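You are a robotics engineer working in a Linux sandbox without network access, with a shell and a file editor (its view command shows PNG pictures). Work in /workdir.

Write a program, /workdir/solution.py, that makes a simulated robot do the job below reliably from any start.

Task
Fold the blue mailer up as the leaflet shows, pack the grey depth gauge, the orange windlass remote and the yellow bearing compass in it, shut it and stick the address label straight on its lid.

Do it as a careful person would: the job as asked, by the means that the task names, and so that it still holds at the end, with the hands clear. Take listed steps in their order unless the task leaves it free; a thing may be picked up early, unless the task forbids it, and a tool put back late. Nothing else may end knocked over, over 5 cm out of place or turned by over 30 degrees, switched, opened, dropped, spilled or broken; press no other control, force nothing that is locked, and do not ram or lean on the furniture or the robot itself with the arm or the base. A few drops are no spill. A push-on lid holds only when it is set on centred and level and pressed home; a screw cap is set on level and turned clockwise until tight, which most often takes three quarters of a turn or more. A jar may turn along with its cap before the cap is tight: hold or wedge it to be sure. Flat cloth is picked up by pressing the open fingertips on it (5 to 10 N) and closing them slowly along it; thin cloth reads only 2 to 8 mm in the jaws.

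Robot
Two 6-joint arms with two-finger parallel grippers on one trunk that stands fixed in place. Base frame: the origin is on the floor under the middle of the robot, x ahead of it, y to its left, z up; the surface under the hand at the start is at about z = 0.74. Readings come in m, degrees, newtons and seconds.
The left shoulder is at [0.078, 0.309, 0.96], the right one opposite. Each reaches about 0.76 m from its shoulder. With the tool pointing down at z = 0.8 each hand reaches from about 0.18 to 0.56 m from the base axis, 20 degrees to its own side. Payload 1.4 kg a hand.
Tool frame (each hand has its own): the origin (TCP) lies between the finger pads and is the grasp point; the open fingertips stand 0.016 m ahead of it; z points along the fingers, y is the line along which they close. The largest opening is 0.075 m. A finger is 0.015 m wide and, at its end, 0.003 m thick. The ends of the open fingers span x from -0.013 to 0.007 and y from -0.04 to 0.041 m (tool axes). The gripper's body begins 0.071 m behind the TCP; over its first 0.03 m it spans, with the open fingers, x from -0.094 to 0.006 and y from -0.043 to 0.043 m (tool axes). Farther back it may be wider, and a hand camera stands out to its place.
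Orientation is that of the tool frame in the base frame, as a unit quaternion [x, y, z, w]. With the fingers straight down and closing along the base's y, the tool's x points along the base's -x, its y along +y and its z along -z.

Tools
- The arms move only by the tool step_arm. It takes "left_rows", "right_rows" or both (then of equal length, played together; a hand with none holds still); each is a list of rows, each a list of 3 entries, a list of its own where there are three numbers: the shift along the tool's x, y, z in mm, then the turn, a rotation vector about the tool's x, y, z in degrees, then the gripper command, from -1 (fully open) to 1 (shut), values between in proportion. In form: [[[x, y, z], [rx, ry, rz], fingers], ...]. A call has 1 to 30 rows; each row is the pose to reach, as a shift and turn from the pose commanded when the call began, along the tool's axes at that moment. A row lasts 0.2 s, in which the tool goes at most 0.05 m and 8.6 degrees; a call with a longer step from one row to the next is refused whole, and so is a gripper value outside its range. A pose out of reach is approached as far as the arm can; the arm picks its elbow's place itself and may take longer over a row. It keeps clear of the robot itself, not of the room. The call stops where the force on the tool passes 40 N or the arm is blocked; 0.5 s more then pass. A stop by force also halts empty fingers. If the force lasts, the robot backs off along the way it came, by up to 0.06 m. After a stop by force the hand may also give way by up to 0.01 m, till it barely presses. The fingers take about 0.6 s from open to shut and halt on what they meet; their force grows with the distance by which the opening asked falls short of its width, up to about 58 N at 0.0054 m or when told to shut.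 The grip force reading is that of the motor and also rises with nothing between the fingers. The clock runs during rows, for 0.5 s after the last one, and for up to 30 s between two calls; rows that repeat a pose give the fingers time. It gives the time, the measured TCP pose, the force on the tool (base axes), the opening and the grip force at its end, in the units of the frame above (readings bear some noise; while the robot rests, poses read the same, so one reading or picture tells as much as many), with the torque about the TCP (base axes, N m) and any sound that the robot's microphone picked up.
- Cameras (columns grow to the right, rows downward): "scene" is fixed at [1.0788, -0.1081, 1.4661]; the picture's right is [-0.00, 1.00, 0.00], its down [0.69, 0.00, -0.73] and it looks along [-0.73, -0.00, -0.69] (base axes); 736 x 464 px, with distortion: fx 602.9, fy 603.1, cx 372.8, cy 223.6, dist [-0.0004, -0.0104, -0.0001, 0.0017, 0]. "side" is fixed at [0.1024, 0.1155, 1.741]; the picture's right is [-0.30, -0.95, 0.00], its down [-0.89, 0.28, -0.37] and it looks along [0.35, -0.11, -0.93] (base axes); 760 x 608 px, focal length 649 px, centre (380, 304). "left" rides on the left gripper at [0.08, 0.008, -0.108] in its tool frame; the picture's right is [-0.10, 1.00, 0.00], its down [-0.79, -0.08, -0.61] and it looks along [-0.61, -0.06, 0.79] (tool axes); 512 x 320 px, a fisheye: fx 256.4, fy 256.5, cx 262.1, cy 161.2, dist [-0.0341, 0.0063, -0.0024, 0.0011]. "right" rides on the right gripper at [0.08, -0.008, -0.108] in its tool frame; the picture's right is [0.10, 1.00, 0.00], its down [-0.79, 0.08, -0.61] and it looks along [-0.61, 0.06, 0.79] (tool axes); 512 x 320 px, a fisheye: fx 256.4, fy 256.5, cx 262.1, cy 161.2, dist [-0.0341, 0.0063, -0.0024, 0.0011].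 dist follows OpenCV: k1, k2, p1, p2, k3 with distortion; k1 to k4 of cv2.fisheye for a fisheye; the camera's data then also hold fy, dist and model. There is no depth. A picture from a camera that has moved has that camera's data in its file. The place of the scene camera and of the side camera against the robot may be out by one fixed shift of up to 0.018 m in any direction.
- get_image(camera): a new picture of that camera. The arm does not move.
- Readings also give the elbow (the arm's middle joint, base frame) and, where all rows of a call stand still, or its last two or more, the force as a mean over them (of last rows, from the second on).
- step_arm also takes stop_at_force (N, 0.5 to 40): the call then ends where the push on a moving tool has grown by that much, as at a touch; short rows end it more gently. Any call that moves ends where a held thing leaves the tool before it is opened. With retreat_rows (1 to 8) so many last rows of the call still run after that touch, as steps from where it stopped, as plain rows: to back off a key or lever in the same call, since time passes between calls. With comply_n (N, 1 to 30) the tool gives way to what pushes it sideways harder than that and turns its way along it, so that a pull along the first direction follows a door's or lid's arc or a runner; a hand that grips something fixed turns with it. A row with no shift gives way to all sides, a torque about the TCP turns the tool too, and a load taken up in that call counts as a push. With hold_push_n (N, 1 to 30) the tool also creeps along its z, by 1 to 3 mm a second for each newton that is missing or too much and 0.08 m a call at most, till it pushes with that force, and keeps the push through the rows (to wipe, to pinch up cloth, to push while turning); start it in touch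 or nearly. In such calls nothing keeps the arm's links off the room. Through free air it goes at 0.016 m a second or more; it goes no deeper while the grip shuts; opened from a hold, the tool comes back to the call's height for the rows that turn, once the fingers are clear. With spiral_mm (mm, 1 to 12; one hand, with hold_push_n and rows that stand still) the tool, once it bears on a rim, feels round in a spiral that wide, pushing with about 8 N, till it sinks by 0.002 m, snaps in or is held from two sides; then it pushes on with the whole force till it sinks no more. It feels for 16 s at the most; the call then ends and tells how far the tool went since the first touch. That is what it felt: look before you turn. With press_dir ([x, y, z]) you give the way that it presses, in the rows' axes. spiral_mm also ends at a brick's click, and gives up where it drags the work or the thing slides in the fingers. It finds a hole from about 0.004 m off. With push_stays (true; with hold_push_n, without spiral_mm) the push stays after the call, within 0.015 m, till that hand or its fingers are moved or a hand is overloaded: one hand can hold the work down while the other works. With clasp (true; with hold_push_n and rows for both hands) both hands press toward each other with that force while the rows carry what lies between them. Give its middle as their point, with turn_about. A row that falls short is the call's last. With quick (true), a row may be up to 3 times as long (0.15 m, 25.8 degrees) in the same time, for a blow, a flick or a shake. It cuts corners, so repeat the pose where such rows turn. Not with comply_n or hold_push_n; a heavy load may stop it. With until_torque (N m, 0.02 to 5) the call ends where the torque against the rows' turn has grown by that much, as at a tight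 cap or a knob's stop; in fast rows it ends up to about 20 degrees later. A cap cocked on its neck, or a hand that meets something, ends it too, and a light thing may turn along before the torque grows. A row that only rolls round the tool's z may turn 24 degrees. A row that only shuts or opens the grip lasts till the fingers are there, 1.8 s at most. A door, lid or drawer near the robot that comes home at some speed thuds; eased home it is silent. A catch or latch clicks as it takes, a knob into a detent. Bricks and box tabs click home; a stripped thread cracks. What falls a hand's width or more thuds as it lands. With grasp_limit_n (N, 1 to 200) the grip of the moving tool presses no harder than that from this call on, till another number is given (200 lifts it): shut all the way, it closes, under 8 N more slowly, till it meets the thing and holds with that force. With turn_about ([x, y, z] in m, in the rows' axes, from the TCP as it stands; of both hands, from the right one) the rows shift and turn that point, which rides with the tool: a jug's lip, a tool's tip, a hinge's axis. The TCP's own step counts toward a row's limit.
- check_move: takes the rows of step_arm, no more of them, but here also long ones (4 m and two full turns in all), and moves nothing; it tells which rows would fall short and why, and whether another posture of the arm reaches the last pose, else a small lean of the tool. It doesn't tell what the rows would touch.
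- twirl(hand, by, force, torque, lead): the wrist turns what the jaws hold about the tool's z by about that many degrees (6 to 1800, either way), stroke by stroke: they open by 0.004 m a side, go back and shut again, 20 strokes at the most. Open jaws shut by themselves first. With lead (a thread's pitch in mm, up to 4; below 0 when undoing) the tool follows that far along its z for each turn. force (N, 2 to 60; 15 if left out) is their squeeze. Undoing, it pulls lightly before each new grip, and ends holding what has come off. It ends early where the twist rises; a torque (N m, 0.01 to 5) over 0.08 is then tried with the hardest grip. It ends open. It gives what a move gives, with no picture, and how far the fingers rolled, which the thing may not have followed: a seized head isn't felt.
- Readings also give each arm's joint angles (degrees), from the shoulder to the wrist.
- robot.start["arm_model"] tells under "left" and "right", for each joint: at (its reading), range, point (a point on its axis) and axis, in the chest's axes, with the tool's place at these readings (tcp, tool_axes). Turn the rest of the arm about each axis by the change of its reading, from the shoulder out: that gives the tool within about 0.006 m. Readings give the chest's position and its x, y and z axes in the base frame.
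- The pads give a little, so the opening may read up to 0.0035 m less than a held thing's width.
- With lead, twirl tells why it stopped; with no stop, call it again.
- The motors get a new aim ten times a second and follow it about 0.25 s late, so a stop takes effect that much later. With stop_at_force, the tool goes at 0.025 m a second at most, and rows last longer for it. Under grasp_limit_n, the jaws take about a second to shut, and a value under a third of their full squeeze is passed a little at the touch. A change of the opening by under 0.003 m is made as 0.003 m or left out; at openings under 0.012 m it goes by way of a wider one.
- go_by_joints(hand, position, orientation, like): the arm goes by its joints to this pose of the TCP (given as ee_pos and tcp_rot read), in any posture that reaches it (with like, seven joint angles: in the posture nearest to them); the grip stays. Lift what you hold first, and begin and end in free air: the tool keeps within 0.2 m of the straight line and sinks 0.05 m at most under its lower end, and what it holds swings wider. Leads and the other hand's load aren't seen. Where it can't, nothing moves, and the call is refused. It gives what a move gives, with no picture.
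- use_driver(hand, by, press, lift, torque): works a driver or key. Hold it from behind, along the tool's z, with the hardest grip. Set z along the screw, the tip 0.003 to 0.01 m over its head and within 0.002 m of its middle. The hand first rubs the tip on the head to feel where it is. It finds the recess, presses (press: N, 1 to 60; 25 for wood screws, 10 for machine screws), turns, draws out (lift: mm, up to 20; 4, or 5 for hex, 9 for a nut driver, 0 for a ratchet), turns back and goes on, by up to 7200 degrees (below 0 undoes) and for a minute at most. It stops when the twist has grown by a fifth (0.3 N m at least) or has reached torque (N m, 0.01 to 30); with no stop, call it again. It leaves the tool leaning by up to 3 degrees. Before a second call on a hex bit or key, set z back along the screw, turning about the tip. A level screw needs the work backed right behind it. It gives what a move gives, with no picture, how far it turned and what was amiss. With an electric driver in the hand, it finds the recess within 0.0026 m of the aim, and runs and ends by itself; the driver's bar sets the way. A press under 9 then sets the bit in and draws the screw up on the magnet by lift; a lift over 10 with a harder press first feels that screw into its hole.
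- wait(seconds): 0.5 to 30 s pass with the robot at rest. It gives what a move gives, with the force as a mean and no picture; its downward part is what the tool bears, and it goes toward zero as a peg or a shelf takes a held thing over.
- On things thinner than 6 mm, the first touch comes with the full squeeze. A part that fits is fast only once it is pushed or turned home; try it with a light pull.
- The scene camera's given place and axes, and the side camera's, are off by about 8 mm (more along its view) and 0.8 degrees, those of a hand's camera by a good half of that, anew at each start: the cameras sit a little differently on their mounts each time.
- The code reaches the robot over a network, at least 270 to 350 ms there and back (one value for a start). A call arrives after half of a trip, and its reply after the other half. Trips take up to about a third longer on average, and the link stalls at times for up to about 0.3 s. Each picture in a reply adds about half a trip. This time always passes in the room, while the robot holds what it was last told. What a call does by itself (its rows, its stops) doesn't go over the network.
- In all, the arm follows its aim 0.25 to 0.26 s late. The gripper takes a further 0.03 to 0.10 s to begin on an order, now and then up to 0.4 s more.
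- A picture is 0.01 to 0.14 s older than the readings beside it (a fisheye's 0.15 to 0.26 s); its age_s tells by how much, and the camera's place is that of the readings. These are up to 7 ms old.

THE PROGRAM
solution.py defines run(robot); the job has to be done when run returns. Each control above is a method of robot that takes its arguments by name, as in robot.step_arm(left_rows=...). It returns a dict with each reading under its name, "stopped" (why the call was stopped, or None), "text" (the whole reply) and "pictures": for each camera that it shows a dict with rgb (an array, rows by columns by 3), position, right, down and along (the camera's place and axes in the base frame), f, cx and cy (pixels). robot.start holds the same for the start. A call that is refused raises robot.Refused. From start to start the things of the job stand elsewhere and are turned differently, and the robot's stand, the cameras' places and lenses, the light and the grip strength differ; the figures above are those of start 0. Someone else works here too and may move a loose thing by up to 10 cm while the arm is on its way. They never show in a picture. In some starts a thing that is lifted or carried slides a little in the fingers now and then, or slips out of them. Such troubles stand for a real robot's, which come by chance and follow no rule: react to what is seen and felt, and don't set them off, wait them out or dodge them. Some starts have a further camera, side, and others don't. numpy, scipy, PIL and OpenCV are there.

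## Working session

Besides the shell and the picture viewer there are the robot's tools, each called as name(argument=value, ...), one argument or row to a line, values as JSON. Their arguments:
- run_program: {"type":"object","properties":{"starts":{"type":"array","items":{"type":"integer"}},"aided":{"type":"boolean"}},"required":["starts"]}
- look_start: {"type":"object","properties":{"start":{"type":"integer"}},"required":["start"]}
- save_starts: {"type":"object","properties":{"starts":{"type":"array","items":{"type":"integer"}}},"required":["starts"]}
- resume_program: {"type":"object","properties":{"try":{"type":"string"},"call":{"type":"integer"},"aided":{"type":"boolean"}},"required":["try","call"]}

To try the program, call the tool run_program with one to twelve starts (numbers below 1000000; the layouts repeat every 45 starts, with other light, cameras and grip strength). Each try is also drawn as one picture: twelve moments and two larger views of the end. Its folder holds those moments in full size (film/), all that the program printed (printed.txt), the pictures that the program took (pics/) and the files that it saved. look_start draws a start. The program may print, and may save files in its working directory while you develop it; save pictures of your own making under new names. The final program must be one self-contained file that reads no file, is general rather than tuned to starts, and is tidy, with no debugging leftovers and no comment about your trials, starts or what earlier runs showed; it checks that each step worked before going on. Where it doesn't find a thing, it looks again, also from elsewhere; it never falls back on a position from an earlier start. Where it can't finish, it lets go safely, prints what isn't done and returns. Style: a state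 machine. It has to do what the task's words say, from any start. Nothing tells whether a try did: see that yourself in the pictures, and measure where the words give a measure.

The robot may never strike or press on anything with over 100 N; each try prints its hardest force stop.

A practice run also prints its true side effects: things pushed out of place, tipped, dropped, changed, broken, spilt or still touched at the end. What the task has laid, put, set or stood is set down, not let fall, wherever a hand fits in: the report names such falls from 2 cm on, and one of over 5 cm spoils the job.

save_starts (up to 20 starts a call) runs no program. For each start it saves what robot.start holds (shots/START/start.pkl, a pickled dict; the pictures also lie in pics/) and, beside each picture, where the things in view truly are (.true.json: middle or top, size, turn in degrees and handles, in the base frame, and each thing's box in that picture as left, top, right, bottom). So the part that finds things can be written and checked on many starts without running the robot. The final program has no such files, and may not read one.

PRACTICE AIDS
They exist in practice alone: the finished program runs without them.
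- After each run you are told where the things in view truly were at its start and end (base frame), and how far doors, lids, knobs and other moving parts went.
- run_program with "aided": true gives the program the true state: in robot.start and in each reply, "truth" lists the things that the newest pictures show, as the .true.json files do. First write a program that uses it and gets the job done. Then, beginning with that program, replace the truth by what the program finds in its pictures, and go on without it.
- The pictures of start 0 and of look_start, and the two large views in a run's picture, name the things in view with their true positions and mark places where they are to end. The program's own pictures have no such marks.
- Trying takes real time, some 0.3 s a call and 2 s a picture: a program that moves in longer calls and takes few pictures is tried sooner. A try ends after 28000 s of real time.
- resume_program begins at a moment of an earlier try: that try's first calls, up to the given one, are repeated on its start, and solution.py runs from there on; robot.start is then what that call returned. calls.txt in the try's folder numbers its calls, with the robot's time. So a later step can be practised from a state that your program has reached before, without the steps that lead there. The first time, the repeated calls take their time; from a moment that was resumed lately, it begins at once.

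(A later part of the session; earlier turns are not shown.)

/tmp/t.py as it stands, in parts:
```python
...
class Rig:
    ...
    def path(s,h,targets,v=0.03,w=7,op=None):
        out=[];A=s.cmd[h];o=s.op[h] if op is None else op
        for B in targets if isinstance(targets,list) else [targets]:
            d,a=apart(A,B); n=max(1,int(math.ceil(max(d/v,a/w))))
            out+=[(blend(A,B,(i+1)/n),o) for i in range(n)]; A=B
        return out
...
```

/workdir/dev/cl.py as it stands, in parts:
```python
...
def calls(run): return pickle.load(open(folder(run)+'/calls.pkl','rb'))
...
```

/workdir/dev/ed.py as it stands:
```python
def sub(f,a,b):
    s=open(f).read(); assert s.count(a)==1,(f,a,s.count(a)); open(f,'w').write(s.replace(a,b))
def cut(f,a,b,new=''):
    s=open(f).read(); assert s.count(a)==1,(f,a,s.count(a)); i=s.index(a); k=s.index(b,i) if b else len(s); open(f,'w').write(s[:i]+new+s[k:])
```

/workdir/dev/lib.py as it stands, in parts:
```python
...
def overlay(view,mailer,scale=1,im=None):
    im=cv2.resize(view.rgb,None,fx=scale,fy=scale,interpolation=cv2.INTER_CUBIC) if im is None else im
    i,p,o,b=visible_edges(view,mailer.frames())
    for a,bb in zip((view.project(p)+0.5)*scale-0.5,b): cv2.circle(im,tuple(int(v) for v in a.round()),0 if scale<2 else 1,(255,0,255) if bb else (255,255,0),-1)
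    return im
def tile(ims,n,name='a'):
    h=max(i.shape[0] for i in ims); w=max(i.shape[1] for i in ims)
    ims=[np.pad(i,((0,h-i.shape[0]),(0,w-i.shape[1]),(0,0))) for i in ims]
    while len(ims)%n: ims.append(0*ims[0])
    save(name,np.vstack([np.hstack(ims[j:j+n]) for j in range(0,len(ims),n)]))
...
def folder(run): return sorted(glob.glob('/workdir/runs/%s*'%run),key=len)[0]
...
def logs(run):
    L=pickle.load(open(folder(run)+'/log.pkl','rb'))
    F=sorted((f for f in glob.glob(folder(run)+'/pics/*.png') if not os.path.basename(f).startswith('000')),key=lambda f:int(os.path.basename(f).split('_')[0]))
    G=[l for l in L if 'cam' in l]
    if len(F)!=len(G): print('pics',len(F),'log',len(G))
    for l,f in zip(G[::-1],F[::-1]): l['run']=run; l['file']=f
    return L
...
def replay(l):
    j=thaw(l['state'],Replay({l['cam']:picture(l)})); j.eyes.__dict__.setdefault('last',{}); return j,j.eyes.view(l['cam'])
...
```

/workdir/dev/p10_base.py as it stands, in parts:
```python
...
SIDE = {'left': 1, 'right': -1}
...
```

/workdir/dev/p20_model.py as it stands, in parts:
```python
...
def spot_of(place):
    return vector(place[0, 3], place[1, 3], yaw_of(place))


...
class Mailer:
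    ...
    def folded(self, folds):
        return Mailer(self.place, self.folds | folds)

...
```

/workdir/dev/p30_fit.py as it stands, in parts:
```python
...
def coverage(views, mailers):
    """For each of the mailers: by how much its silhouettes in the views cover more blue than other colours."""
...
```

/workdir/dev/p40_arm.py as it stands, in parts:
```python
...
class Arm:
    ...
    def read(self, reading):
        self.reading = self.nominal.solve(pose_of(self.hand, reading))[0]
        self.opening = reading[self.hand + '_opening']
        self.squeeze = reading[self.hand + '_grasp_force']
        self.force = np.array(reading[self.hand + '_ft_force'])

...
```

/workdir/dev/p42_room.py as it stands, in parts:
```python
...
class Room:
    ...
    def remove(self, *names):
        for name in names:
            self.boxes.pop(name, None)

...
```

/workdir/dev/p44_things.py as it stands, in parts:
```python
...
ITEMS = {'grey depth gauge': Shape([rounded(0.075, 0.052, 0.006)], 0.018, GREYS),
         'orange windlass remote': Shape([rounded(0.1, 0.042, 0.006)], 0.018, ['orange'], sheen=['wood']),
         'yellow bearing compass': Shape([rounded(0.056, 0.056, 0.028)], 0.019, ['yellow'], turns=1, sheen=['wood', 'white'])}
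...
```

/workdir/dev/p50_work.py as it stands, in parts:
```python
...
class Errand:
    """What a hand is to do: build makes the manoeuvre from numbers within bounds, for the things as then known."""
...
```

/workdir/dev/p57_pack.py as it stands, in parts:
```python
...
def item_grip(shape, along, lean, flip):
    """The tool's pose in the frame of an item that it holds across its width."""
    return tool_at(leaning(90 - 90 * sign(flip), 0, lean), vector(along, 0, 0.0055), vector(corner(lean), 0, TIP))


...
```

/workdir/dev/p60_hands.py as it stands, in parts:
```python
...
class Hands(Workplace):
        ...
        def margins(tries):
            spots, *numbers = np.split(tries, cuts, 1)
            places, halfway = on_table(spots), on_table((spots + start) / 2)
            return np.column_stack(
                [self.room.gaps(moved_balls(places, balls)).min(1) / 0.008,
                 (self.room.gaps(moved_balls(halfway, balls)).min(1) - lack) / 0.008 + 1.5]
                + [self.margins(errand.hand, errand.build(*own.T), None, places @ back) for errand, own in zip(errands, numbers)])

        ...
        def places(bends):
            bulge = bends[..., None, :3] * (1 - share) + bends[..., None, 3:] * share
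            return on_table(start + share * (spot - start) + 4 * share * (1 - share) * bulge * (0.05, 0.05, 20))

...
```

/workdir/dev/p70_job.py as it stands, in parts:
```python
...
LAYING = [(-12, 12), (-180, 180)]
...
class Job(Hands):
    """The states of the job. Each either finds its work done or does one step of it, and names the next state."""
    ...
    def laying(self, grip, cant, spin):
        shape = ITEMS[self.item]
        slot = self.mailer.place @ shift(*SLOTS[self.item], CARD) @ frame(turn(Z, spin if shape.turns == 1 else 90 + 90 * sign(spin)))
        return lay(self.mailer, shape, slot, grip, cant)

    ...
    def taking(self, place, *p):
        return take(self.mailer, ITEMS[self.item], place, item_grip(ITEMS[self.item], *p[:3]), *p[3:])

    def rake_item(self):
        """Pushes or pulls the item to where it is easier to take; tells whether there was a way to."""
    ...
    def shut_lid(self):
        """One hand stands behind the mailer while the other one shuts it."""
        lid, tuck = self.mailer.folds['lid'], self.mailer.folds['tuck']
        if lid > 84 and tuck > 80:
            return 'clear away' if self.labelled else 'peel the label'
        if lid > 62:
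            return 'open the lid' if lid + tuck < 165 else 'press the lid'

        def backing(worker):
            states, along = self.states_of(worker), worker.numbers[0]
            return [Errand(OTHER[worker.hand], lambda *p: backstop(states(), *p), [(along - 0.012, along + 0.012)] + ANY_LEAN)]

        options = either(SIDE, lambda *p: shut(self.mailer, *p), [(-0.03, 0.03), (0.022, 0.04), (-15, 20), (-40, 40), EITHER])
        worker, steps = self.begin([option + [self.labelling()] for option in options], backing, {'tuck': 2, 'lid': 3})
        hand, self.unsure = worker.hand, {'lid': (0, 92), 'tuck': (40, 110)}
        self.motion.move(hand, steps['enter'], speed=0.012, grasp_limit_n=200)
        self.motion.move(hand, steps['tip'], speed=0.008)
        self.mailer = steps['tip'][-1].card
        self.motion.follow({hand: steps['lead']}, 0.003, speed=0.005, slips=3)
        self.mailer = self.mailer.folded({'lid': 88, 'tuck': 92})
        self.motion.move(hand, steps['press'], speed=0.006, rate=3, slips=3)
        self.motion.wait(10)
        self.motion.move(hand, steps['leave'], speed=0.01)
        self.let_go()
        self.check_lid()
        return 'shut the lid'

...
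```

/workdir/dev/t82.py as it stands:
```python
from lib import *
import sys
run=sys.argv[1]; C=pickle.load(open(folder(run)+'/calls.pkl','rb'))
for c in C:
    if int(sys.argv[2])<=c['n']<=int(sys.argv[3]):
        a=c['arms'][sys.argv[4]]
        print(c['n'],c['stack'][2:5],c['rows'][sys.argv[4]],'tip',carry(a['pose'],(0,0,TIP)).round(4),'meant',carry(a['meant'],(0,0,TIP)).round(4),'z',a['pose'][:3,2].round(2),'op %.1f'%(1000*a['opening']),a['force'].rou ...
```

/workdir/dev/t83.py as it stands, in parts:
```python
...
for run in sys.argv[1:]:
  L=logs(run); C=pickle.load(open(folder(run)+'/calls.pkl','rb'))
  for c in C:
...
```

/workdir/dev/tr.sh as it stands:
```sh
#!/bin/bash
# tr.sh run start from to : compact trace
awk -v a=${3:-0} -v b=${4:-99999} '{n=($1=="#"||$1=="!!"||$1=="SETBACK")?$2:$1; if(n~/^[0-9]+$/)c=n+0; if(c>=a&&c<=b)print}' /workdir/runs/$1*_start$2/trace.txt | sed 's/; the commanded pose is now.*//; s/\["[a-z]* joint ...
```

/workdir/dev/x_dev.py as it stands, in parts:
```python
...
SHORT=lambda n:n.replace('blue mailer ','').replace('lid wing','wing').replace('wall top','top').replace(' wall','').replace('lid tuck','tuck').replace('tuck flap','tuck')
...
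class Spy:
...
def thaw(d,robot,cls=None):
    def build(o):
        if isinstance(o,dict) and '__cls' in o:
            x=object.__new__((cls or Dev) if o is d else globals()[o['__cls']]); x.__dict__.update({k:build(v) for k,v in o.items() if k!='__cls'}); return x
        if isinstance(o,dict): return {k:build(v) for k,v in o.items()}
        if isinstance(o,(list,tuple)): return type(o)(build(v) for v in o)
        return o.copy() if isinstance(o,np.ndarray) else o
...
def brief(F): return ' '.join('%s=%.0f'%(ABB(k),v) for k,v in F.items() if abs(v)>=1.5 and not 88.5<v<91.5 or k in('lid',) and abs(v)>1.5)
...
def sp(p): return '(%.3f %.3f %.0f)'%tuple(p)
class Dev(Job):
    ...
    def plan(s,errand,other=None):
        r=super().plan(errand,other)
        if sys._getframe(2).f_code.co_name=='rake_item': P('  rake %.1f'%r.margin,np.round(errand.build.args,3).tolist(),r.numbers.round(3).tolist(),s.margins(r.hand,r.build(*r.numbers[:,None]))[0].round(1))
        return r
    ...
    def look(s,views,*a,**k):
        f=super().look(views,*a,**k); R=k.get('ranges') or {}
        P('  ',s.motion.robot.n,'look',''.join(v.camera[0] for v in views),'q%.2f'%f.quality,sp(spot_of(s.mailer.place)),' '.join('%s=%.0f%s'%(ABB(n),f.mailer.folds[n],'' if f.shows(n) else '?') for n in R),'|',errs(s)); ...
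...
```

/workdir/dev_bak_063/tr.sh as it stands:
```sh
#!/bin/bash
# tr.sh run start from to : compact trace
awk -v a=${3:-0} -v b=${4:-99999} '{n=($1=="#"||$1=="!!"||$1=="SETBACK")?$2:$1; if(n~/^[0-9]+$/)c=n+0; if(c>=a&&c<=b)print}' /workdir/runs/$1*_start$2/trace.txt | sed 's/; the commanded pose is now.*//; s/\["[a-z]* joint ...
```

```bash
cd /workdir/dev; cat > t84.py <<'EOF'
from lib import *
import sys
for run in sorted(glob.glob('/workdir/runs/07[01]_start*')):
    L=pickle.load(open(run+'/log.pkl','rb')); B=np.array([t['centre']+[t['yaw']] for l in L for t in l['truth'] or [] if t['name']=='instrument board'])
    print(os.path.basename(run),(B.max(0)-B.min(0)).round(3),end='; ')
print()
class Nobody: start={}; truth={}; fresh={}; n=0
def load(run,n):
    L=logs(run); l=[l for l in L if l['n']<=n][-1]; return thaw(l['state'],Nobody())
j=load('071_start12',697); j.room.remove(j.item); name=j.item; shape=ITEMS[name]
print(name,spot_of(j.places[name]),list(j.room.boxes))
for flip in (-1,1):
  for lean in (-42,-35,-28,-20,-10,0,15):
    row=[]
    for along in (-0.015,0,0.015):
        a=j.plan(Errand('left',lambda *p:j.taking(j.places[name],along+0*p[0],lean+0*p[0],flip+0*p[0],*p),[(-28,28),(-8,8)]))
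        b=j.plan(Errand('left',lambda *p:j.laying(item_grip(shape,along,lean,flip),*p),LAYING))
        row.append('%5.1f %5.1f (%3.0f)'%(a.margin,b.margin,a.numbers[0]))
    print(flip,lean,' | '.join(row))
EOF
OMP_NUM_THREADS=1 python3 t84.py
```

```text
070_start0 [0. 0. 0. 0.]; 070_start1 [0. 0. 0. 0.]; 070_start10 [0. 0. 0. 0.]; 070_start11 [0. 0. 0. 0.]; 070_start12 [0. 0. 0. 0.]; 070_start13 [0. 0. 0. 0.]; 070_start2 [0. 0. 0. 0.]; 070_start4 [0. 0. 0. 0.]; 070_start6 [0. 0. 0. 0.]; 070_start7 [0. 0. 0. 0.]; 070_start8 [0. 0. 0. 0.]; 070_start9 [0. 0. 0. 0.]; 071_start11 [0. 0. 0. 0.]; 071_start12 [0. 0. 0. 0.]; 071_start13 [0. 0. 0. 0.]; 071_start2 [0. 0. 0. 0.]; 071_start20 [0. 0. 0. 0.]; 071_start23 [0. 0. 0. 0.]; 071_start31 [0. 0. 0. 0.]; 071_start33 [0. 0. 0. 0.]; 071_start36 [0. 0. 0. 0.]; 071_start4 [0. 0. 0. 0.]; 071_start40 [0. 0. 0. 0.]; 071_start6 [0. 0. 0. 0.]; 
grey depth gauge [ 0.591  0.132 92.019] ['leaflet', 'board', 'basket', 'feeder', 'label']Traceback (most recent call last):
  File "/workdir/dev/t84.py", line 16, in <module>
    a=j.plan(Errand('left',lambda *p:j.taking(j.places[name],along+0*p[0],lean+0*p[0],flip+0*p[0],*p),[(-28,28),(-8,8)]))
  File "/workdir/dev/x_dev.py", line 64, in plan
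    if sys._getframe(2).f_code.co_name=='rake_item': P('  rake %.1f'%r.margin,np.round(errand.build.args,3).tolist(),r.numbers.round(3).tolist(),s.margins(r.hand,r.build(*r.numbers[:,None]))[0].round(1))
       ~~~~~~~~~~~~~^^^
ValueError: call stack is not deep enough
```

```bash
cd /workdir/dev; python3 - <<'EOF'
from ed import *
sub('x_dev.py',"if sys._getframe(2).f_code.co_name=='rake_item'","if sys._getframe(1).f_back and sys._getframe(2).f_code.co_name=='rake_item'")
open('lib.py','a').write('''
class Idle: start={}; truth={}; fresh={}; n=0
def load(run,n):
    L=pickle.load(open(folder(run)+'/log.pkl','rb')); l=[l for l in L if l['n']<=n][-1]; return thaw(l['state'],Idle())
''')
s=open('t84.py').read(); s='from lib import *\n'+s[s.index("j=load('071"):]; open('t84.py','w').write(s)
EOF
OMP_NUM_THREADS=1 python3 t84.py
```

```text
grey depth gauge [ 0.591  0.132 92.019] ['leaflet', 'board', 'basket', 'feeder', 'label']
-1 -42  -1.0   0.7 ( 28) |  -2.0   0.7 ( 28) |  -3.0   0.5 ( 18)
-1 -35  -0.2  -0.2 ( 28) |  -0.9   0.8 ( 28) |  -1.2   0.8 ( 27)
-1 -28   0.8  -1.0 ( 20) |   0.6  -0.0 ( 28) |  -0.2   0.9 ( 28)
-1 -20   0.2  -1.9 (  6) |   0.3  -1.0 ( 11) |   0.6   0.0 ( 28)
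-1 -10  -0.2  -1.2 (-12) |  -0.2  -1.4 (  0) |  -0.1  -1.7 (  0)
-1 0  -0.2  -2.7 (-22) |  -0.2  -2.1 (-22) |  -0.2  -1.3 (-20)
-1 15  -0.1  -0.9 (-28) |  -0.2  -1.8 (-27) |  -0.1  -1.1 (-26)
1 -42  -0.2   0.5 (-28) |  -0.1   0.7 (-28) |  -0.1   0.7 (-28)
1 -35  -0.1   0.8 (-28) |  -0.0   0.8 (-28) |  -0.1  -0.2 (-27)
1 -28  -0.1   0.9 (-27) |  -0.1  -0.0 (-26) |  -0.1  -1.0 (-24)
1 -20  -0.2   0.0 (-22) |  -0.2  -1.0 (-23) |  -0.2  -1.9 (-20)
1 -10  -0.2  -1.7 (-13) |  -0.2  -2.6 (  3) |  -0.1  -1.2 (  1)
1 0   0.1  -1.3 (  6) |   0.2  -2.1 (  7) |   0.3  -1.0 (  7)
1 15   0.6  -1.1 (  6) |   0.7  -1.8 (  6) |   0.7  -0.9 (  8)
```

```bash
cd /workdir/dev; cat > t85.py <<'EOF'
from lib import *
j=load('071_start12',697)
for name in list(ITEMS)[1:]:
  j.item=name; shape=ITEMS[name]; print(name)
  for lean in (-45,-42,-35,-28,-20,-10):
    row=[]
    for along in (-0.02,-0.01,0,0.01,0.02):
        b=j.plan(Errand('left',lambda *p:j.laying(item_grip(shape,along,lean,-1),*p),LAYING))
        row.append('%5.1f'%(b.margin))
    print(lean,' | '.join(row))
j=load('071_start13',732); j.room.remove(j.item); name=j.item; shape=ITEMS[name]; print(spot_of(j.places[name]),spot_of(j.places['board']))
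pl=j.plan
def plan(e,o=None):
    r=pl(e,o); print(np.round(e.build.args,3),'%.1f'%r.margin,r.numbers.round(3),j.margins(r.hand,r.build(*r.numbers[:,None]))[0].round(1)); return r
j.plan=plan
j.approach=lambda *a:sys.exit()
print(j.rake_item())
EOF
OMP_NUM_THREADS=1 python3 t85.py
```

```text
orange windlass remote
-45   1.4 |   0.9 |   0.5 |   0.1 |  -0.7
-42   1.0 |   1.3 |   0.8 |   0.4 |  -0.4
-35  -0.1 |   0.7 |   1.4 |   1.1 |   0.3
-28  -1.0 |  -0.4 |   0.5 |   1.3 |   1.1
-20  -1.3 |  -1.2 |  -0.7 |   0.1 |   0.9
-10  -0.8 |  -0.8 |  -0.9 |  -1.0 |  -1.1
yellow bearing compass
-45   0.2 |   0.7 |   0.9 |   0.3 |   0.1
-42   0.1 |   0.6 |   0.9 |   0.7 |   0.1
-35   0.1 |   0.4 |   0.6 |   0.9 |   0.9
-28  -0.5 |   0.4 |   0.5 |   0.7 |   0.9
-20  -0.6 |  -0.3 |   0.3 |   0.7 |   0.7
-10  -0.6 |  -0.5 |  -0.4 |  -0.2 |   0.5
[ 0.527  0.128 87.012] [ 0.572  0.12  -0.316]
[0] 0.9 [  0.015   0.015 -28.514   1.     -4.317  -0.019] [0.9 2.  2.  0.9 2.  2.  2.7 1.5 1.5 1.9]
[90] 0.9 [  0.015   0.013 -25.622   0.214  -5.012  -0.026] [0.9 2.  2.  0.9 2.  2.  2.7 1.5 1.5 2.4]
[180] 0.8 [  0.015   0.015 -25.845   0.928  -9.21   -0.257] [0.9 2.  2.  0.8 2.  2.  2.5 1.5 1.5 2.4]
[270] 0.7 [  0.015   0.001 -25.      0.876 -12.     -1.042] [0.7 2.  2.  0.7 2.  2.  2.4 1.5 1.5 2.5]
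[0.    0.015 0.03 ] 1.0 [-0.167 -4.016 -4.06  -4.399] [1.6 2.  2.  1.  2.  2. ]
```

```bash
cd /workdir/dev; python3 - <<'EOF'
s=open('t85.py').read(); s='from lib import *\n'+s[s.index("j=load('071_start13"):].replace('732','738'); open('t85.py','w').write(s)
EOF
OMP_NUM_THREADS=1 python3 t85.py; W=220 ./tr.sh 071 12 1085 1120; W=200 ./tr.sh 071 20 985 1046
```

```text
[  0.64    0.118 100.308] [ 0.572  0.12  -0.316]
[0] -2.0 [  0.039   0.015 -25.     -0.401   8.325  -3.614] [ 0.1  2.   2.  -2.   2.   2.   2.6  1.5  1.5  1.5]
[90] 0.2 [  0.16   -0.015 -25.     -0.958  12.     -3.23 ] [6.2 2.  2.  0.2 2.  1.8 2.4 1.5 1.5 1.6]
[180] 0.1 [  0.078  -0.001 -38.693  -0.865  12.     -8.   ] [0.1 2.  2.  0.1 2.  2.  2.4 1.5 1.5 0.1]
[270] -2.1 [  0.015   0.015 -25.     -0.875  12.     -8.   ] [-0.4  2.   2.  -2.1  2.   2.   2.4  1.5  1.5  1.9]
False
 1094 held lid=91.1 tuck=88.5 l op 69.8 lag 13.6 F [-2. 1. 6.] r op 0.0 lag 5.3 F [ 0. 0. 14.]
 1103 look lr q0.70 (0.367 -0.110 -7) | lid 88/91 tuck 92/89
 1103 look lr q0.69 (0.369 -0.111 -6) | 
# 1103 shut the lid t2349 cpu321 | Ltop=85 Linner=95 lid=91 Rtop=80 Rinner=99 Lwing=93
# 1103 peel the label t2349 cpu321 | Ltop=85 Linner=95 lid=91 Rtop=80 Rinner=99 Lwing=93
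 1106 sight label True 0.86 (0.517 -0.445 -15) [0.524, -0.445, 0.815] yaw -105 tilt 0
 choose 0.9 r [-0.007, -14.339, 21.587, 1.0, -0.68, 31.756] 1s
 1112 sight label True 0.81 (0.518 -0.445 -15) [0.524, -0.445, 0.815] yaw -105 tilt 0
 !! 1118 row 2 (right hand): the force on the tool passed its limit at 40 N
 SETBACK 1118 row 2 (right hand): the force on the tool passed its limit at 40 N
 1035 held lid=91.1 tuck=88.5 l op 70.0 lag 17.6 F [-0. 2. 6.] r op 0.0 lag 6.9 F [ 0. -1. 14.]
 1044 look lr q0.57 (0.360 -0.130 -9) | lid 88/91 tuck 92/88
 1044 look lr q0.47 (0.375 -0.132 -9) | tuck 67/88
# 1044 shut the lid t2174 cpu325 | Rtop=80 Rinner=99 lid=91 Ltop=84 Linner=96 tuck=88
# 1044 open the lid t2174 cpu325 | Rtop=80 Rinner=99 lid=91 Ltop=84 Linner=96 tuck=88
 choose -0.5 l [-0.038, 0.013, 116.942, 0.01] [ 0.4 2. 2. 1.9 1.2 -0.5 1. 1.1] 1s
 SETBACK 1044 there is no room for the hands open_lid/begin/prepare
```

```bash
cd /workdir/dev; cat p58_label.py; OMP_NUM_THREADS=1 python3 t82.py 071_start12 1107 1119 right; cat > t86.py <<'EOF'
from lib import *
ims=[]
for run,ns in (('071_start12',[1106,1111,1112]),('071_start20',range(1036,1045))):
  for l in logs(run):
    if l['n'] in ns and not l.get('peek'):
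        j,v=replay(l); im=overlay(v,j.mailer); im=cv2.resize(im,(640,400)); cv2.putText(im,'%d %s'%(l['n'],l['cam']),(5,18),0,0.6,(255,255,0),2); ims.append(im)
tile(ims,3)
EOF
OMP_NUM_THREADS=1 python3 t86.py
```

```text
# ---------------------------------------------------------------- ways to handle the label

LABEL_SPOT, LABEL_HOLD, LABEL_DROOP = (0.0, -0.02, 0.0703), -0.035, 6
LABEL_BALLS = vector([0, 0.03, 0.03], [0, -0.02, 0.02], 0, 0.015)


def label_grip(across, askew, pitch, flip):
    """The tool's pose in the label's frame when it holds the end that stands out from the feeder."""
    rotation = turn(Y, pitch) @ turn(Z, askew) @ turn(Y, -90) @ leaning(90 * sign(flip))
    return tool_at(rotation, vector(LABEL_HOLD, across, 0), (0.001, 0, TIP))


def label_point(pitch):
    """Pitches the label's far end down about the line where it is held."""
    return hinge(vector(LABEL_HOLD, 0, 0), Y, pitch)


def peel(mailer, place, across, askew, pitch, flip):
    """Takes the label by its free end and peels it off the feeder."""
    pose, gap = place @ label_grip(across, askew, pitch, flip), 0.02
    margins = [(0.031 - abs(across)) / 0.005, (0.04 + across * np.sign(askew) - 0.03 * abs(np.sin(np.radians(askew)))) / 0.03]
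    lift = [place @ shift(0.1 * length, 0, 0.45 * length) @ inverse(place) @ pose for length in (0.02, 0.05, 0.08)]
    return Manoeuvre(
        margins=margins, hover=[Step(place @ shift(-0.03, 0, 0.03 * np.tan(np.radians(pitch))) @ inverse(place) @ pose, gap, card=mailer)],
        enter=[Step(pose, gap, card=mailer)], shut=[Step(pose, 0)] * 2,
        lift=[Step(up, 0) for up in lift] + [Step(shift(0, 0, 0.035) @ lift[-1], 0, card=mailer)])


def label_held(across, askew, pitch, flip):
    """The tool's pose in the frame of the label once that is off the feeder and lies in the plane of the jaws."""
    return label_point(-pitch) @ label_grip(across, askew, pitch, flip)


def apply_label(mailer, grip, about, slope):
    """Lays the held label on the lid, far end first, and draws the finger out from under it."""
    spot = mailer.place @ frame(turn(Z, 90 + 90 * sign(about)), LABEL_SPOT)

    def step(share, up, opening=0.0, back=0.0, touch=('lid',)):
        rise, length = np.radians(share * slope), LABEL.half[0] - LABEL_HOLD
        pose = spot @ shift(length * (1 - np.cos(rise)), 0, length * np.sin(rise) + up) @ label_point(slope) @ grip
        return Step(backed_off(pose, back), opening, card=mailer, touch=touch)

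    return Manoeuvre(
        liking=-((slope - 15) / 40) ** 2, hover=[step(1, 0.02, touch=())],
        lower=[step(1, 0.003), step(0.7, 0.003), step(0.4, 0.003), step(0, 0.004)],
        leave=[step(0, 0.007, 0.008), step(0, 0.001, 0.008, 0.025), step(0, 0.02, 0.008, 0.035, ())])


def dab(mailer, place, flip, lean):
    """Presses a label that lies on the lid down with both fingertips, a finger's width at a time."""
    rotation, opening = leaning(90 + 90 * sign(flip), 0, lean), 0.034

    def step(along, up=0.0, force=0.0, card=None):
        pose = place @ tool_at(rotation, vector(along, 0, up), vector(corner(lean), 0, TIP))
        return Step(pose, opening, -force * Z, card=card, touch=['lid'])

    spots = np.linspace(-0.038, 0.038, 8)
    return Manoeuvre(
        liking=-(lean / 20) ** 2, hover=[step(spots[0], 0.02, card=mailer)],
        work=[s for along in spots for s in (step(along, 0.006), step(along), step(along, 0, 6), step(along, 0, 6),
                                             step(along), step(along, 0.006))],
        leave=[step(spots[-1], 0.006, card=mailer), step(spots[-1], 0.04)])
1107 ['travel', 'approach', 'peel_label'] 19 tip [ 0.457 -0.438  0.825] meant [ 0.453 -0.435  0.827] z [ 0.8  -0.47 -0.36] op 19.9 [-1.  1.  1.]
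1108 ['travel', 'approach', 'peel_label'] 1 tip [ 0.453 -0.435  0.825] meant [ 0.453 -0.435  0.827] z [ 0.8  -0.47 -0.36] op 19.9 [ 0. -1.  1.]
1109 ['travel', 'approach', 'peel_label'] 1 tip [ 0.454 -0.434  0.828] meant [ 0.453 -0.435  0.827] z [ 0.81 -0.46 -0.36] op 19.9 [ 1.  0. -2.]
1110 ['travel', 'approach', 'peel_label'] 1 tip [ 0.453 -0.435  0.827] meant [ 0.453 -0.435  0.827] z [ 0.81 -0.48 -0.35] op 19.9 [-0. -1. -0.]
1113 ['approach', 'peel_label', 'drive'] 1 tip [ 0.453 -0.434  0.825] meant [ 0.453 -0.434  0.827] z [ 0.8  -0.48 -0.36] op 19.9 [-0.  0. -0.]
1114 ['approach', 'peel_label', 'drive'] 1 tip [ 0.453 -0.435  0.827] meant [ 0.453 -0.434  0.827] z [ 0.8  -0.47 -0.36] op 19.9 [ 0. -1. -1.]
1115 ['peel_label', 'drive', 'run'] 4 tip [ 0.483 -0.44   0.814] meant [ 0.482 -0.442  0.815] z [ 0.81 -0.47 -0.35] op 19.9 [-1.  1.  0.]
1116 ['peel_label', 'drive', 'run'] 1 tip [ 0.483 -0.44   0.815] meant [ 0.482 -0.442  0.815] z [ 0.81 -0.47 -0.36] op 19.9 [-0.  0. -1.]
1117 ['peel_label', 'drive', 'run'] 1 tip [ 0.482 -0.442  0.815] meant [ 0.482 -0.442  0.815] z [ 0.81 -0.47 -0.35] op 19.9 [-0.  0.  2.]
1118 ['peel_label', 'drive', 'run'] 2 tip [ 0.483 -0.441  0.825] meant [ 0.482 -0.442  0.815] z [ 0.82 -0.48 -0.32] op 0.4 [0. 0. 0.]
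```

View /workdir/v/a.png

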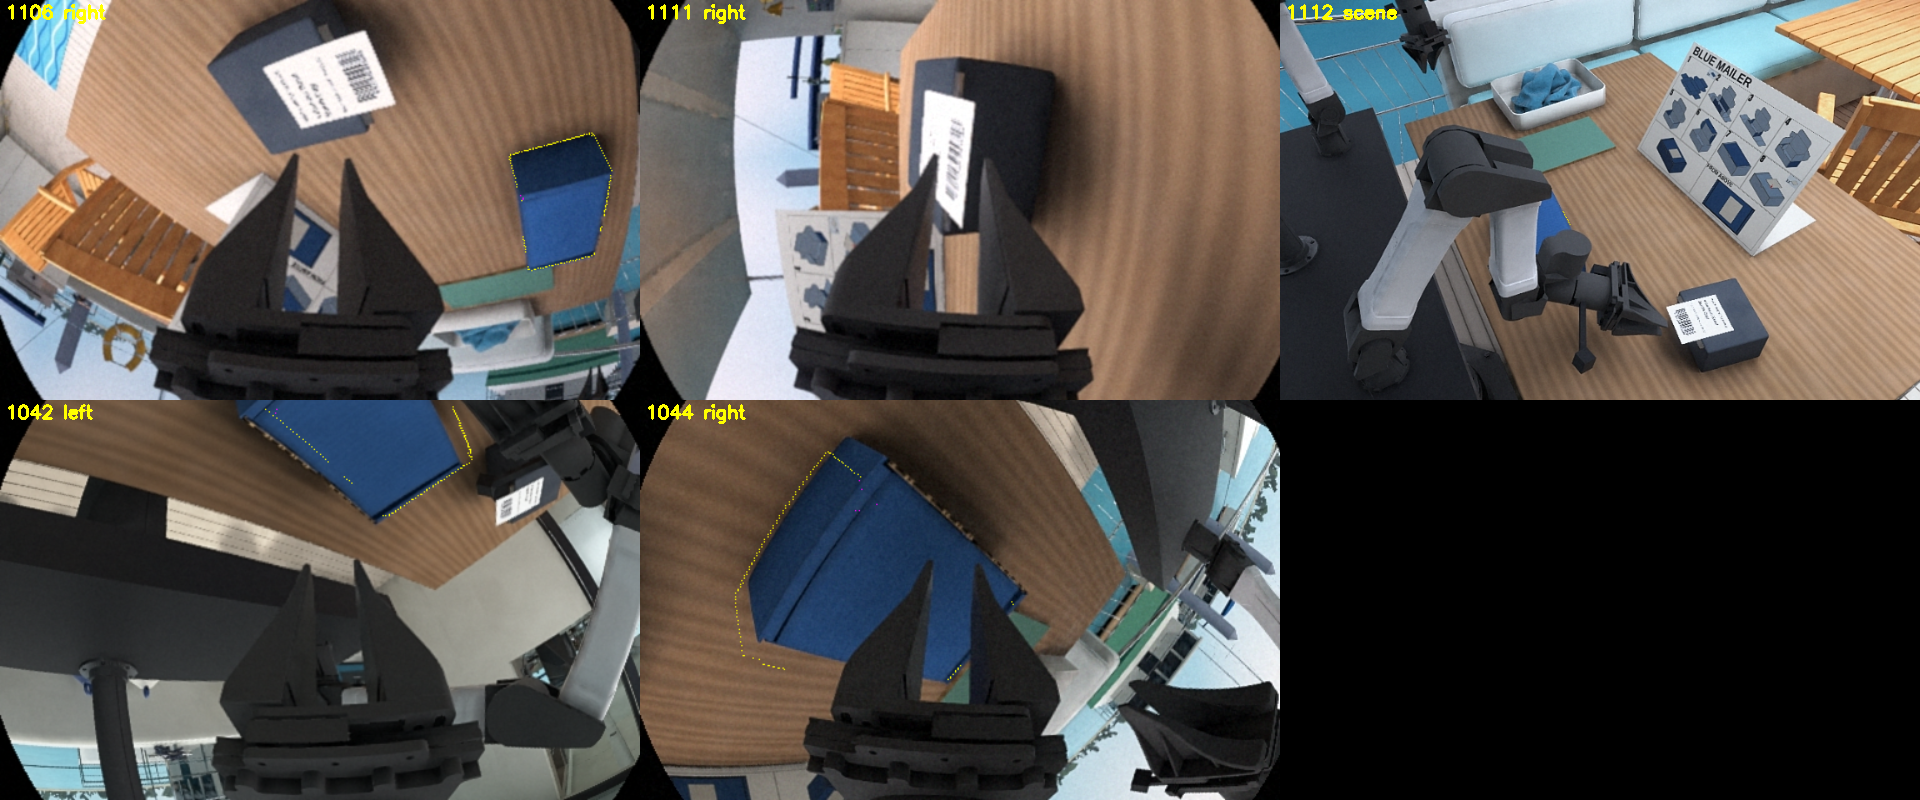

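```bash
cd /workdir/dev; sed -n '/^class Motion/,$p' p40_arm.py; sed -n '/^def coverage/,$p' p30_fit.py
```

```text
class Motion:
    """Plays steps on the robot and keeps both arms' state."""

    def __init__(self, robot):
        self.robot, self.reply, self.clicks = robot, robot.start, 0
        self.arms = {hand: Arm(hand, robot.start) for hand in SIDE}

    def order(self, tool, **arguments):
        try:
            self.reply = reply = getattr(self.robot, tool)(**arguments)
        except self.robot.Refused as refusal:
            for hand in SIDE:
                if hand + '_rows' in arguments:
                    self.arms[hand].resync()
            raise Setback(f'a move was refused: {refusal}')
        self.clicks += sum(line.count('click') for line in reply['text'].splitlines() if line.startswith('heard'))
        for arm in self.arms.values():
            arm.read(reply)

    def wait(self, seconds):
        self.order('wait', seconds=seconds)

    def anchor(self, hand):
        """In free air: tells the robot outright where the arm is to be, so that both count their moves from there."""
        arm = self.arms[hand]
        arm.resync()
        pose = arm.nominal.tool(arm.aim)
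        with contextlib.suppress(Setback):
            self.order('go_by_joints', hand=hand, position=pose[:3, 3].tolist(), like=self.reply[hand + '_joint angles'],
                       orientation=Rotation.from_matrix(pose[:3, :3]).as_quat().tolist())
            arm.trim, arm.adrift = np.zeros(6), False

    def rows_for(self, paths, speed, rate):
        """The rows for each hand, and for each row the number of the step that it leads to."""
        rows, numbers, shares = {hand: [] for hand in paths}, [], np.linspace(0, 1, 5)[:, None]
        for k in range(max(len(path) for path in paths.values())):
            legs, count = {}, 1
            for hand, path in paths.items():
                arm, step = self.arms[hand], path[min(k, len(path) - 1)]
                joints = arm.true.solve(step.pose)[0]
                goal, load = arm.reading_at(joints), step.yielding(arm.true.frames(joints))
                arm.bias = arm.bias * load.any()
                load = load + arm.bias
                legs[hand] = (arm.goal, goal, arm.load, load, step.told)
                for extra, most, most_turn in ((0, speed, rate), (1, 0.035, 6.5)):
                    poses = arm.nominal.tool((arm.goal + extra * arm.load) * (1 - shares) + (goal + extra * load) * shares)
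                    way, angle = 4 * np.max(apart(poses[:-1], poses[1:]), axis=1)
                    count = max(count, math.ceil(max(way / most, angle / most_turn) - 0.01))
            for hand, (a, b, load_a, load_b, opening) in legs.items():
                for t in np.arange(1, count + 1) / count:
                    rows[hand].append(self.arms[hand].row(a + t * (b - a), load_a + t * (load_b - load_a), opening))
            numbers += [k] * count
        return rows, numbers

    def play(self, paths, speed=0.03, rate=6.5, slips=0, **options):
        """Goes through the steps of one or both hands.

        speed (m) and rate (degrees) are the most for one row; slips is how often a hold may be lost on the way.
        """
        rows, numbers = self.rows_for(paths, speed, rate)
        for k in range(0, len(numbers), 30):
            call = {}
            for hand, aims in rows.items():
                arm = self.arms[hand]
                back = inverse(arm.nominal.tool(arm.aim))
                moves = [(back @ arm.nominal.tool(q), opening) for q, opening in aims[k:k + 30]]
                call[hand + '_rows'] = [[(m[:3, 3] * 1000).tolist(), np.degrees(rotvec(m[:3, :3])).tolist(),
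                                         float(np.clip(1 - 2 * opening / OPEN, -1, 1))] for m, opening in moves]
                arm.aim, arm.grip = aims[k:k + 30][-1]
            self.order('step_arm', **call, **options)
            if self.reply['stopped'] or 'out of reach' in self.reply['text']:
                holds = {hand: [arm.step] for hand, arm in self.arms.items() if hand not in paths and arm.load.any()}
                for hand in SIDE if self.reply['stopped'] else paths:
                    self.arms[hand].resync()
                slip = re.search(r'row (\d+).*left the tool', self.reply['stopped'] or '')
                if slip and slips:
                    rest = {hand: path[min(numbers[k + int(slip[1]) - 1], len(path) - 1):] for hand, path in paths.items()}
                    return self.play(rest | holds, speed, rate, slips - 1, **options)
                raise Setback(self.reply['stopped'] or 'the arm fell short of a pose')
        for hand, path in paths.items():
            self.arms[hand].step = path[-1]

    def move(self, hand, steps, **options):
        self.play({hand: steps if isinstance(steps, list) else [steps]}, **options)

    def bear(self, hand, steps, boost=1.0, **options):
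        """Goes through steps that push on something, with as much more or less force as it takes to keep up."""
        arm = self.arms[hand]
        for step in steps:
            self.move(hand, step.boosted(boost), **options)
            if size(step.force) > 0.5:
                torques = joint_torques(arm.true.frames(arm.joints), step.at, step.force)
                lack = torques @ (arm.goal - arm.reading) / (torques @ (torques / STIFFNESS))
                boost = float(np.clip(boost + 0.5 * lack, 0.3, 2.2))
        return boost

    def follow(self, paths, within=0.0015, **options):
        """Goes through the steps one by one, and makes up for what the first hand lags behind them."""
        arm = self.arms[next(iter(paths))]
        for steps in zip(*paths.values()):
            for attempt in range(3):
                self.play({name: [step] for name, step in zip(paths, steps)}, **options)
                if size(carry(arm.pose, (0, 0, TIP)) - carry(arm.meant, (0, 0, TIP))) < within:
                    break
                arm.bias = np.clip(arm.bias + 0.7 * (arm.goal - arm.reading), -3, 3)

    def settle(self, hands, within=0.0012):
        """In free air: takes up what the joints still lack of their goal."""
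        for attempt in range(3):
            paths = {}
            for hand in hands:
                arm = self.arms[hand]
                pose, (way, angle) = arm.meant, apart(arm.pose, arm.meant)
                lack = arm.goal - arm.reading
                if abs(lack).max() > 4:
                    arm.resync()
                    paths[hand] = [Step(pose, arm.grip)]
                elif way > within or angle > 0.6:
                    arm.trim = np.clip(arm.trim + 0.8 * lack, -2, 2)
                    arm.goal = np.where(abs(lack) > 0.08, arm.reading, arm.goal)
                    paths[hand] = [Step(pose, arm.grip)]
            if not paths:
                return
            self.play(paths)
def coverage(views, mailers):
    """For each of the mailers: by how much its silhouettes in the views cover more blue than other colours."""
    points = np.array([carry(mailer.frames()[LOOP_PANEL], LOOP_PLACE) for mailer in mailers])
    scores, cuts = np.zeros(len(mailers)), np.flatnonzero(np.diff(LOOP_PANEL)) + 1
    for view in views:
        evidence = cv2.resize(view.evidence(['blue'], ['wood', 'green', 'grey', 'dark', 'white']), None, fx=1 / 3, fy=1 / 3,
                              interpolation=cv2.INTER_AREA)
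        area = (3 * max(size(points.mean((0, 1)) - view.eye), 0.2) / view.focal[0]) ** 2
        for k, pixels in enumerate(np.clip((view.project(points) - 1) / 3, -3000, 3000)):
            mask = np.zeros(evidence.shape, np.uint8)
            for loop in np.split((8 * pixels).astype(np.int32), cuts):
                cv2.fillPoly(mask, [loop], 1, shift=3)
            scores[k] += area * evidence[mask > 0].sum()
    return scores


def seek(views, mailer, metres, degrees, ranges, random):
    """The mailer, moved so far at the most and with folds within their ranges, that best covers the blue."""
    def guess(x, y, yaw, *folds):
        return Mailer(mailer.place @ frame(turn(Z, yaw), (x, y, 0)), mailer.folds | dict(zip(ranges, folds)))

    bounds = [(-metres, metres)] * 2 + [(-degrees, degrees)] + list(ranges.values())
    best = optimise(lambda tries: coverage(views, [guess(*row) for row in tries]), *zip(*bounds), random, 90, 9)[0]
    return guess(*best)
```

```bash
cd /workdir/dev; cat > t87.py <<'EOF'
from lib import *
ims=[]
for run in sorted(glob.glob('/workdir/runs/07[01]_start*')):
    r=os.path.basename(run); L=logs(r); C=pickle.load(open(run+'/calls.pkl','rb'))
    ns=sorted(c['n'] for c in C if 'check_lid' in c['stack'])
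    P_=[l for l in L if l['cam'] in SIDE and not l.get('peek') and l['n']-1 in ns]
    T=[l for l in L if l['cam'] in SIDE and ns and l['n']>ns[0]]
    for a,b in zip(T,T[1:]):
        if (a['cam'],b['cam'])==('left','right') and b['n']-1 in ns:
            V=[replay(l)[1] for l in (a,b)]; j=replay(b)[0]; m0=j.mailer
            f=Job.look(j,V,0.005,2); m1=j.mailer
            guesses = [j.mailer.folded({'lid': lid, 'tuck': tuck}) for lid in range(50, 91, 4) for tuck in (45, 55, 65, 176 - 0.95 * lid)]
            cv=coverage(f.views,guesses); g=guesses[cv.argmax()]
            print(r,b['n'],sp(spot_of(m0.place)),sp(spot_of(m1.place)),'q%.2f'%f.quality,'%.0f %.0f'%(g.folds['lid'],g.folds['tuck']),np.round(1000*(cv[-4:]-cv.max()),1),brief({SHORT(t['name']):t['now'] for l in (a,b) for t in l['truth'] if 'now' in t and SHORT(t['name']) in('lid','tuck')}))
            ims+=[cv2.resize(overlay(v,m1),(256,160)) for v in f.views]
tile(ims,8)
EOF
OMP_NUM_THREADS=1 python3 t87.py
```

```text
070_start0 856 (0.366 -0.058 -2) (0.364 -0.054 -4) q0.64 90 90 [-7.8 -5.4 -3.1  0. ] lid=91 tuck=88
070_start0 908 (0.361 -0.055 -5) (0.359 -0.055 -5) q0.73 90 90 [-9.7 -7.4 -4.9  0. ] lid=91 tuck=88
070_start1 856 (0.371 0.018 -1) (0.363 0.023 -1) q0.68 90 90 [-8.  -6.1 -4.   0. ] lid=91 tuck=88
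070_start1 907 (0.350 0.021 -6) (0.350 0.020 -6) q0.64 90 90 [-8.8 -6.6 -4.5  0. ] lid=91
070_start10 831 (0.374 0.005 2) (0.364 0.010 5) q0.55 90 90 [-9.6 -7.5 -4.9  0. ] lid=91 tuck=88
070_start10 877 (0.363 0.006 5) (0.360 0.007 5) q0.68 86 94 [-10.2  -7.8  -5.1   0. ] lid=91
070_start4 1051 (0.373 0.002 -1) (0.375 0.005 -3) q0.43 58 45 [-10.   -9.4  -8.8  -9.9] tuck=51 lid=56
070_start7 873 (0.372 0.011 3) (0.362 0.011 3) q0.61 90 90 [-7.6 -5.6 -3.6  0. ] lid=91
070_start7 924 (0.362 0.011 4) (0.362 0.009 4) q0.64 90 90 [-6.9 -4.8 -2.8  0. ] lid=91 tuck=88
070_start8 943 (0.359 0.000 -1) (0.352 0.002 1) q0.69 90 90 [-9.5 -7.3 -5.1  0. ] lid=91 tuck=88
070_start8 993 (0.352 0.002 0) (0.352 0.000 0) q0.69 90 90 [-9.2 -7.  -4.6  0. ] lid=91 tuck=88
070_start9 1340 (0.372 -0.003 -2) (0.363 -0.004 -4) q0.57 90 90 [-9.5 -7.4 -4.8  0. ] lid=91 tuck=88
070_start9 1396 (0.363 -0.004 -4) (0.360 -0.006 -5) q0.55 90 90 [-7.7 -6.2 -4.4  0. ] lid=91
071_start11 1054 (0.364 0.004 -0) (0.353 0.006 1) q0.65 90 90 [-8.9 -6.8 -4.2  0. ] lid=91
071_start11 1097 (0.354 0.003 1) (0.350 0.002 0) q0.68 90 90 [-9.2 -6.7 -4.2  0. ] lid=91 tuck=88
071_start12 1103 (0.378 -0.114 -6) (0.367 -0.110 -7) q0.70 90 90 [-8.9 -6.5 -3.9  0. ] lid=91
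071_start2 1002 (0.370 -0.075 -2) (0.367 -0.072 -2) q0.62 90 90 [-7.  -5.3 -3.5  0. ] lid=91 tuck=88
071_start2 1043 (0.364 -0.072 -1) (0.361 -0.075 -2) q0.59 90 90 [-8.  -5.6 -3.   0. ] lid=91 tuck=88
071_start20 1044 (0.374 -0.135 -9) (0.360 -0.130 -9) q0.57 90 90 [-7.  -4.7 -2.3  0. ] lid=91 tuck=88
071_start23 958 (0.328 -0.067 -36) (0.317 -0.055 -35) q0.65 86 94 [-8.8 -6.3 -3.7  0. ] lid=91
071_start23 1000 (0.317 -0.060 -36) (0.316 -0.063 -37) q0.73 90 90 [-8.9 -6.9 -4.6  0. ] lid=91 tuck=88
071_start31 955 (0.330 -0.045 -30) (0.320 -0.035 -32) q0.65 90 90 [-8.2 -6.2 -4.3  0. ] lid=91 tuck=88
071_start31 996 (0.316 -0.038 -31) (0.316 -0.036 -32) q0.60 90 90 [-7.4 -5.9 -4.   0. ] lid=91 tuck=88
071_start36 934 (0.400 -0.174 -2) (0.371 -0.170 1) q0.75 90 90 [-8.2 -6.1 -4.2  0. ] lid=91
071_start36 980 (0.353 -0.171 -6) (0.351 -0.169 -6) q0.68 90 90 [-9.3 -7.1 -5.   0. ] lid=91 tuck=88
071_start4 990 (0.372 0.001 -1) (0.357 0.003 -0) q0.70 90 90 [-9.8 -7.5 -5.1  0. ] lid=91
071_start4 1036 (0.356 0.002 -0) (0.356 -0.001 -1) q0.69 90 90 [-8.8 -6.7 -4.6  0. ] lid=91 tuck=88
071_start40 1038 (0.360 -0.124 -7) (0.351 -0.118 -7) q0.59 90 90 [-9.4 -7.  -4.6  0. ] lid=91 tuck=88
071_start40 1081 (0.351 -0.120 -7) (0.348 -0.121 -7) q0.73 86 94 [-10.4  -8.   -5.2   0. ] lid=91 tuck=88
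071_start6 1090 (0.374 -0.003 10) (0.374 -0.001 9) q0.55 90 90 [-7.1 -5.5 -3.6  0. ] lid=91
071_start6 1133 (0.370 -0.005 9) (0.368 -0.011 9) q0.60 90 90 [-7.9 -5.9 -3.8  0. ] lid=91 tuck=88
```

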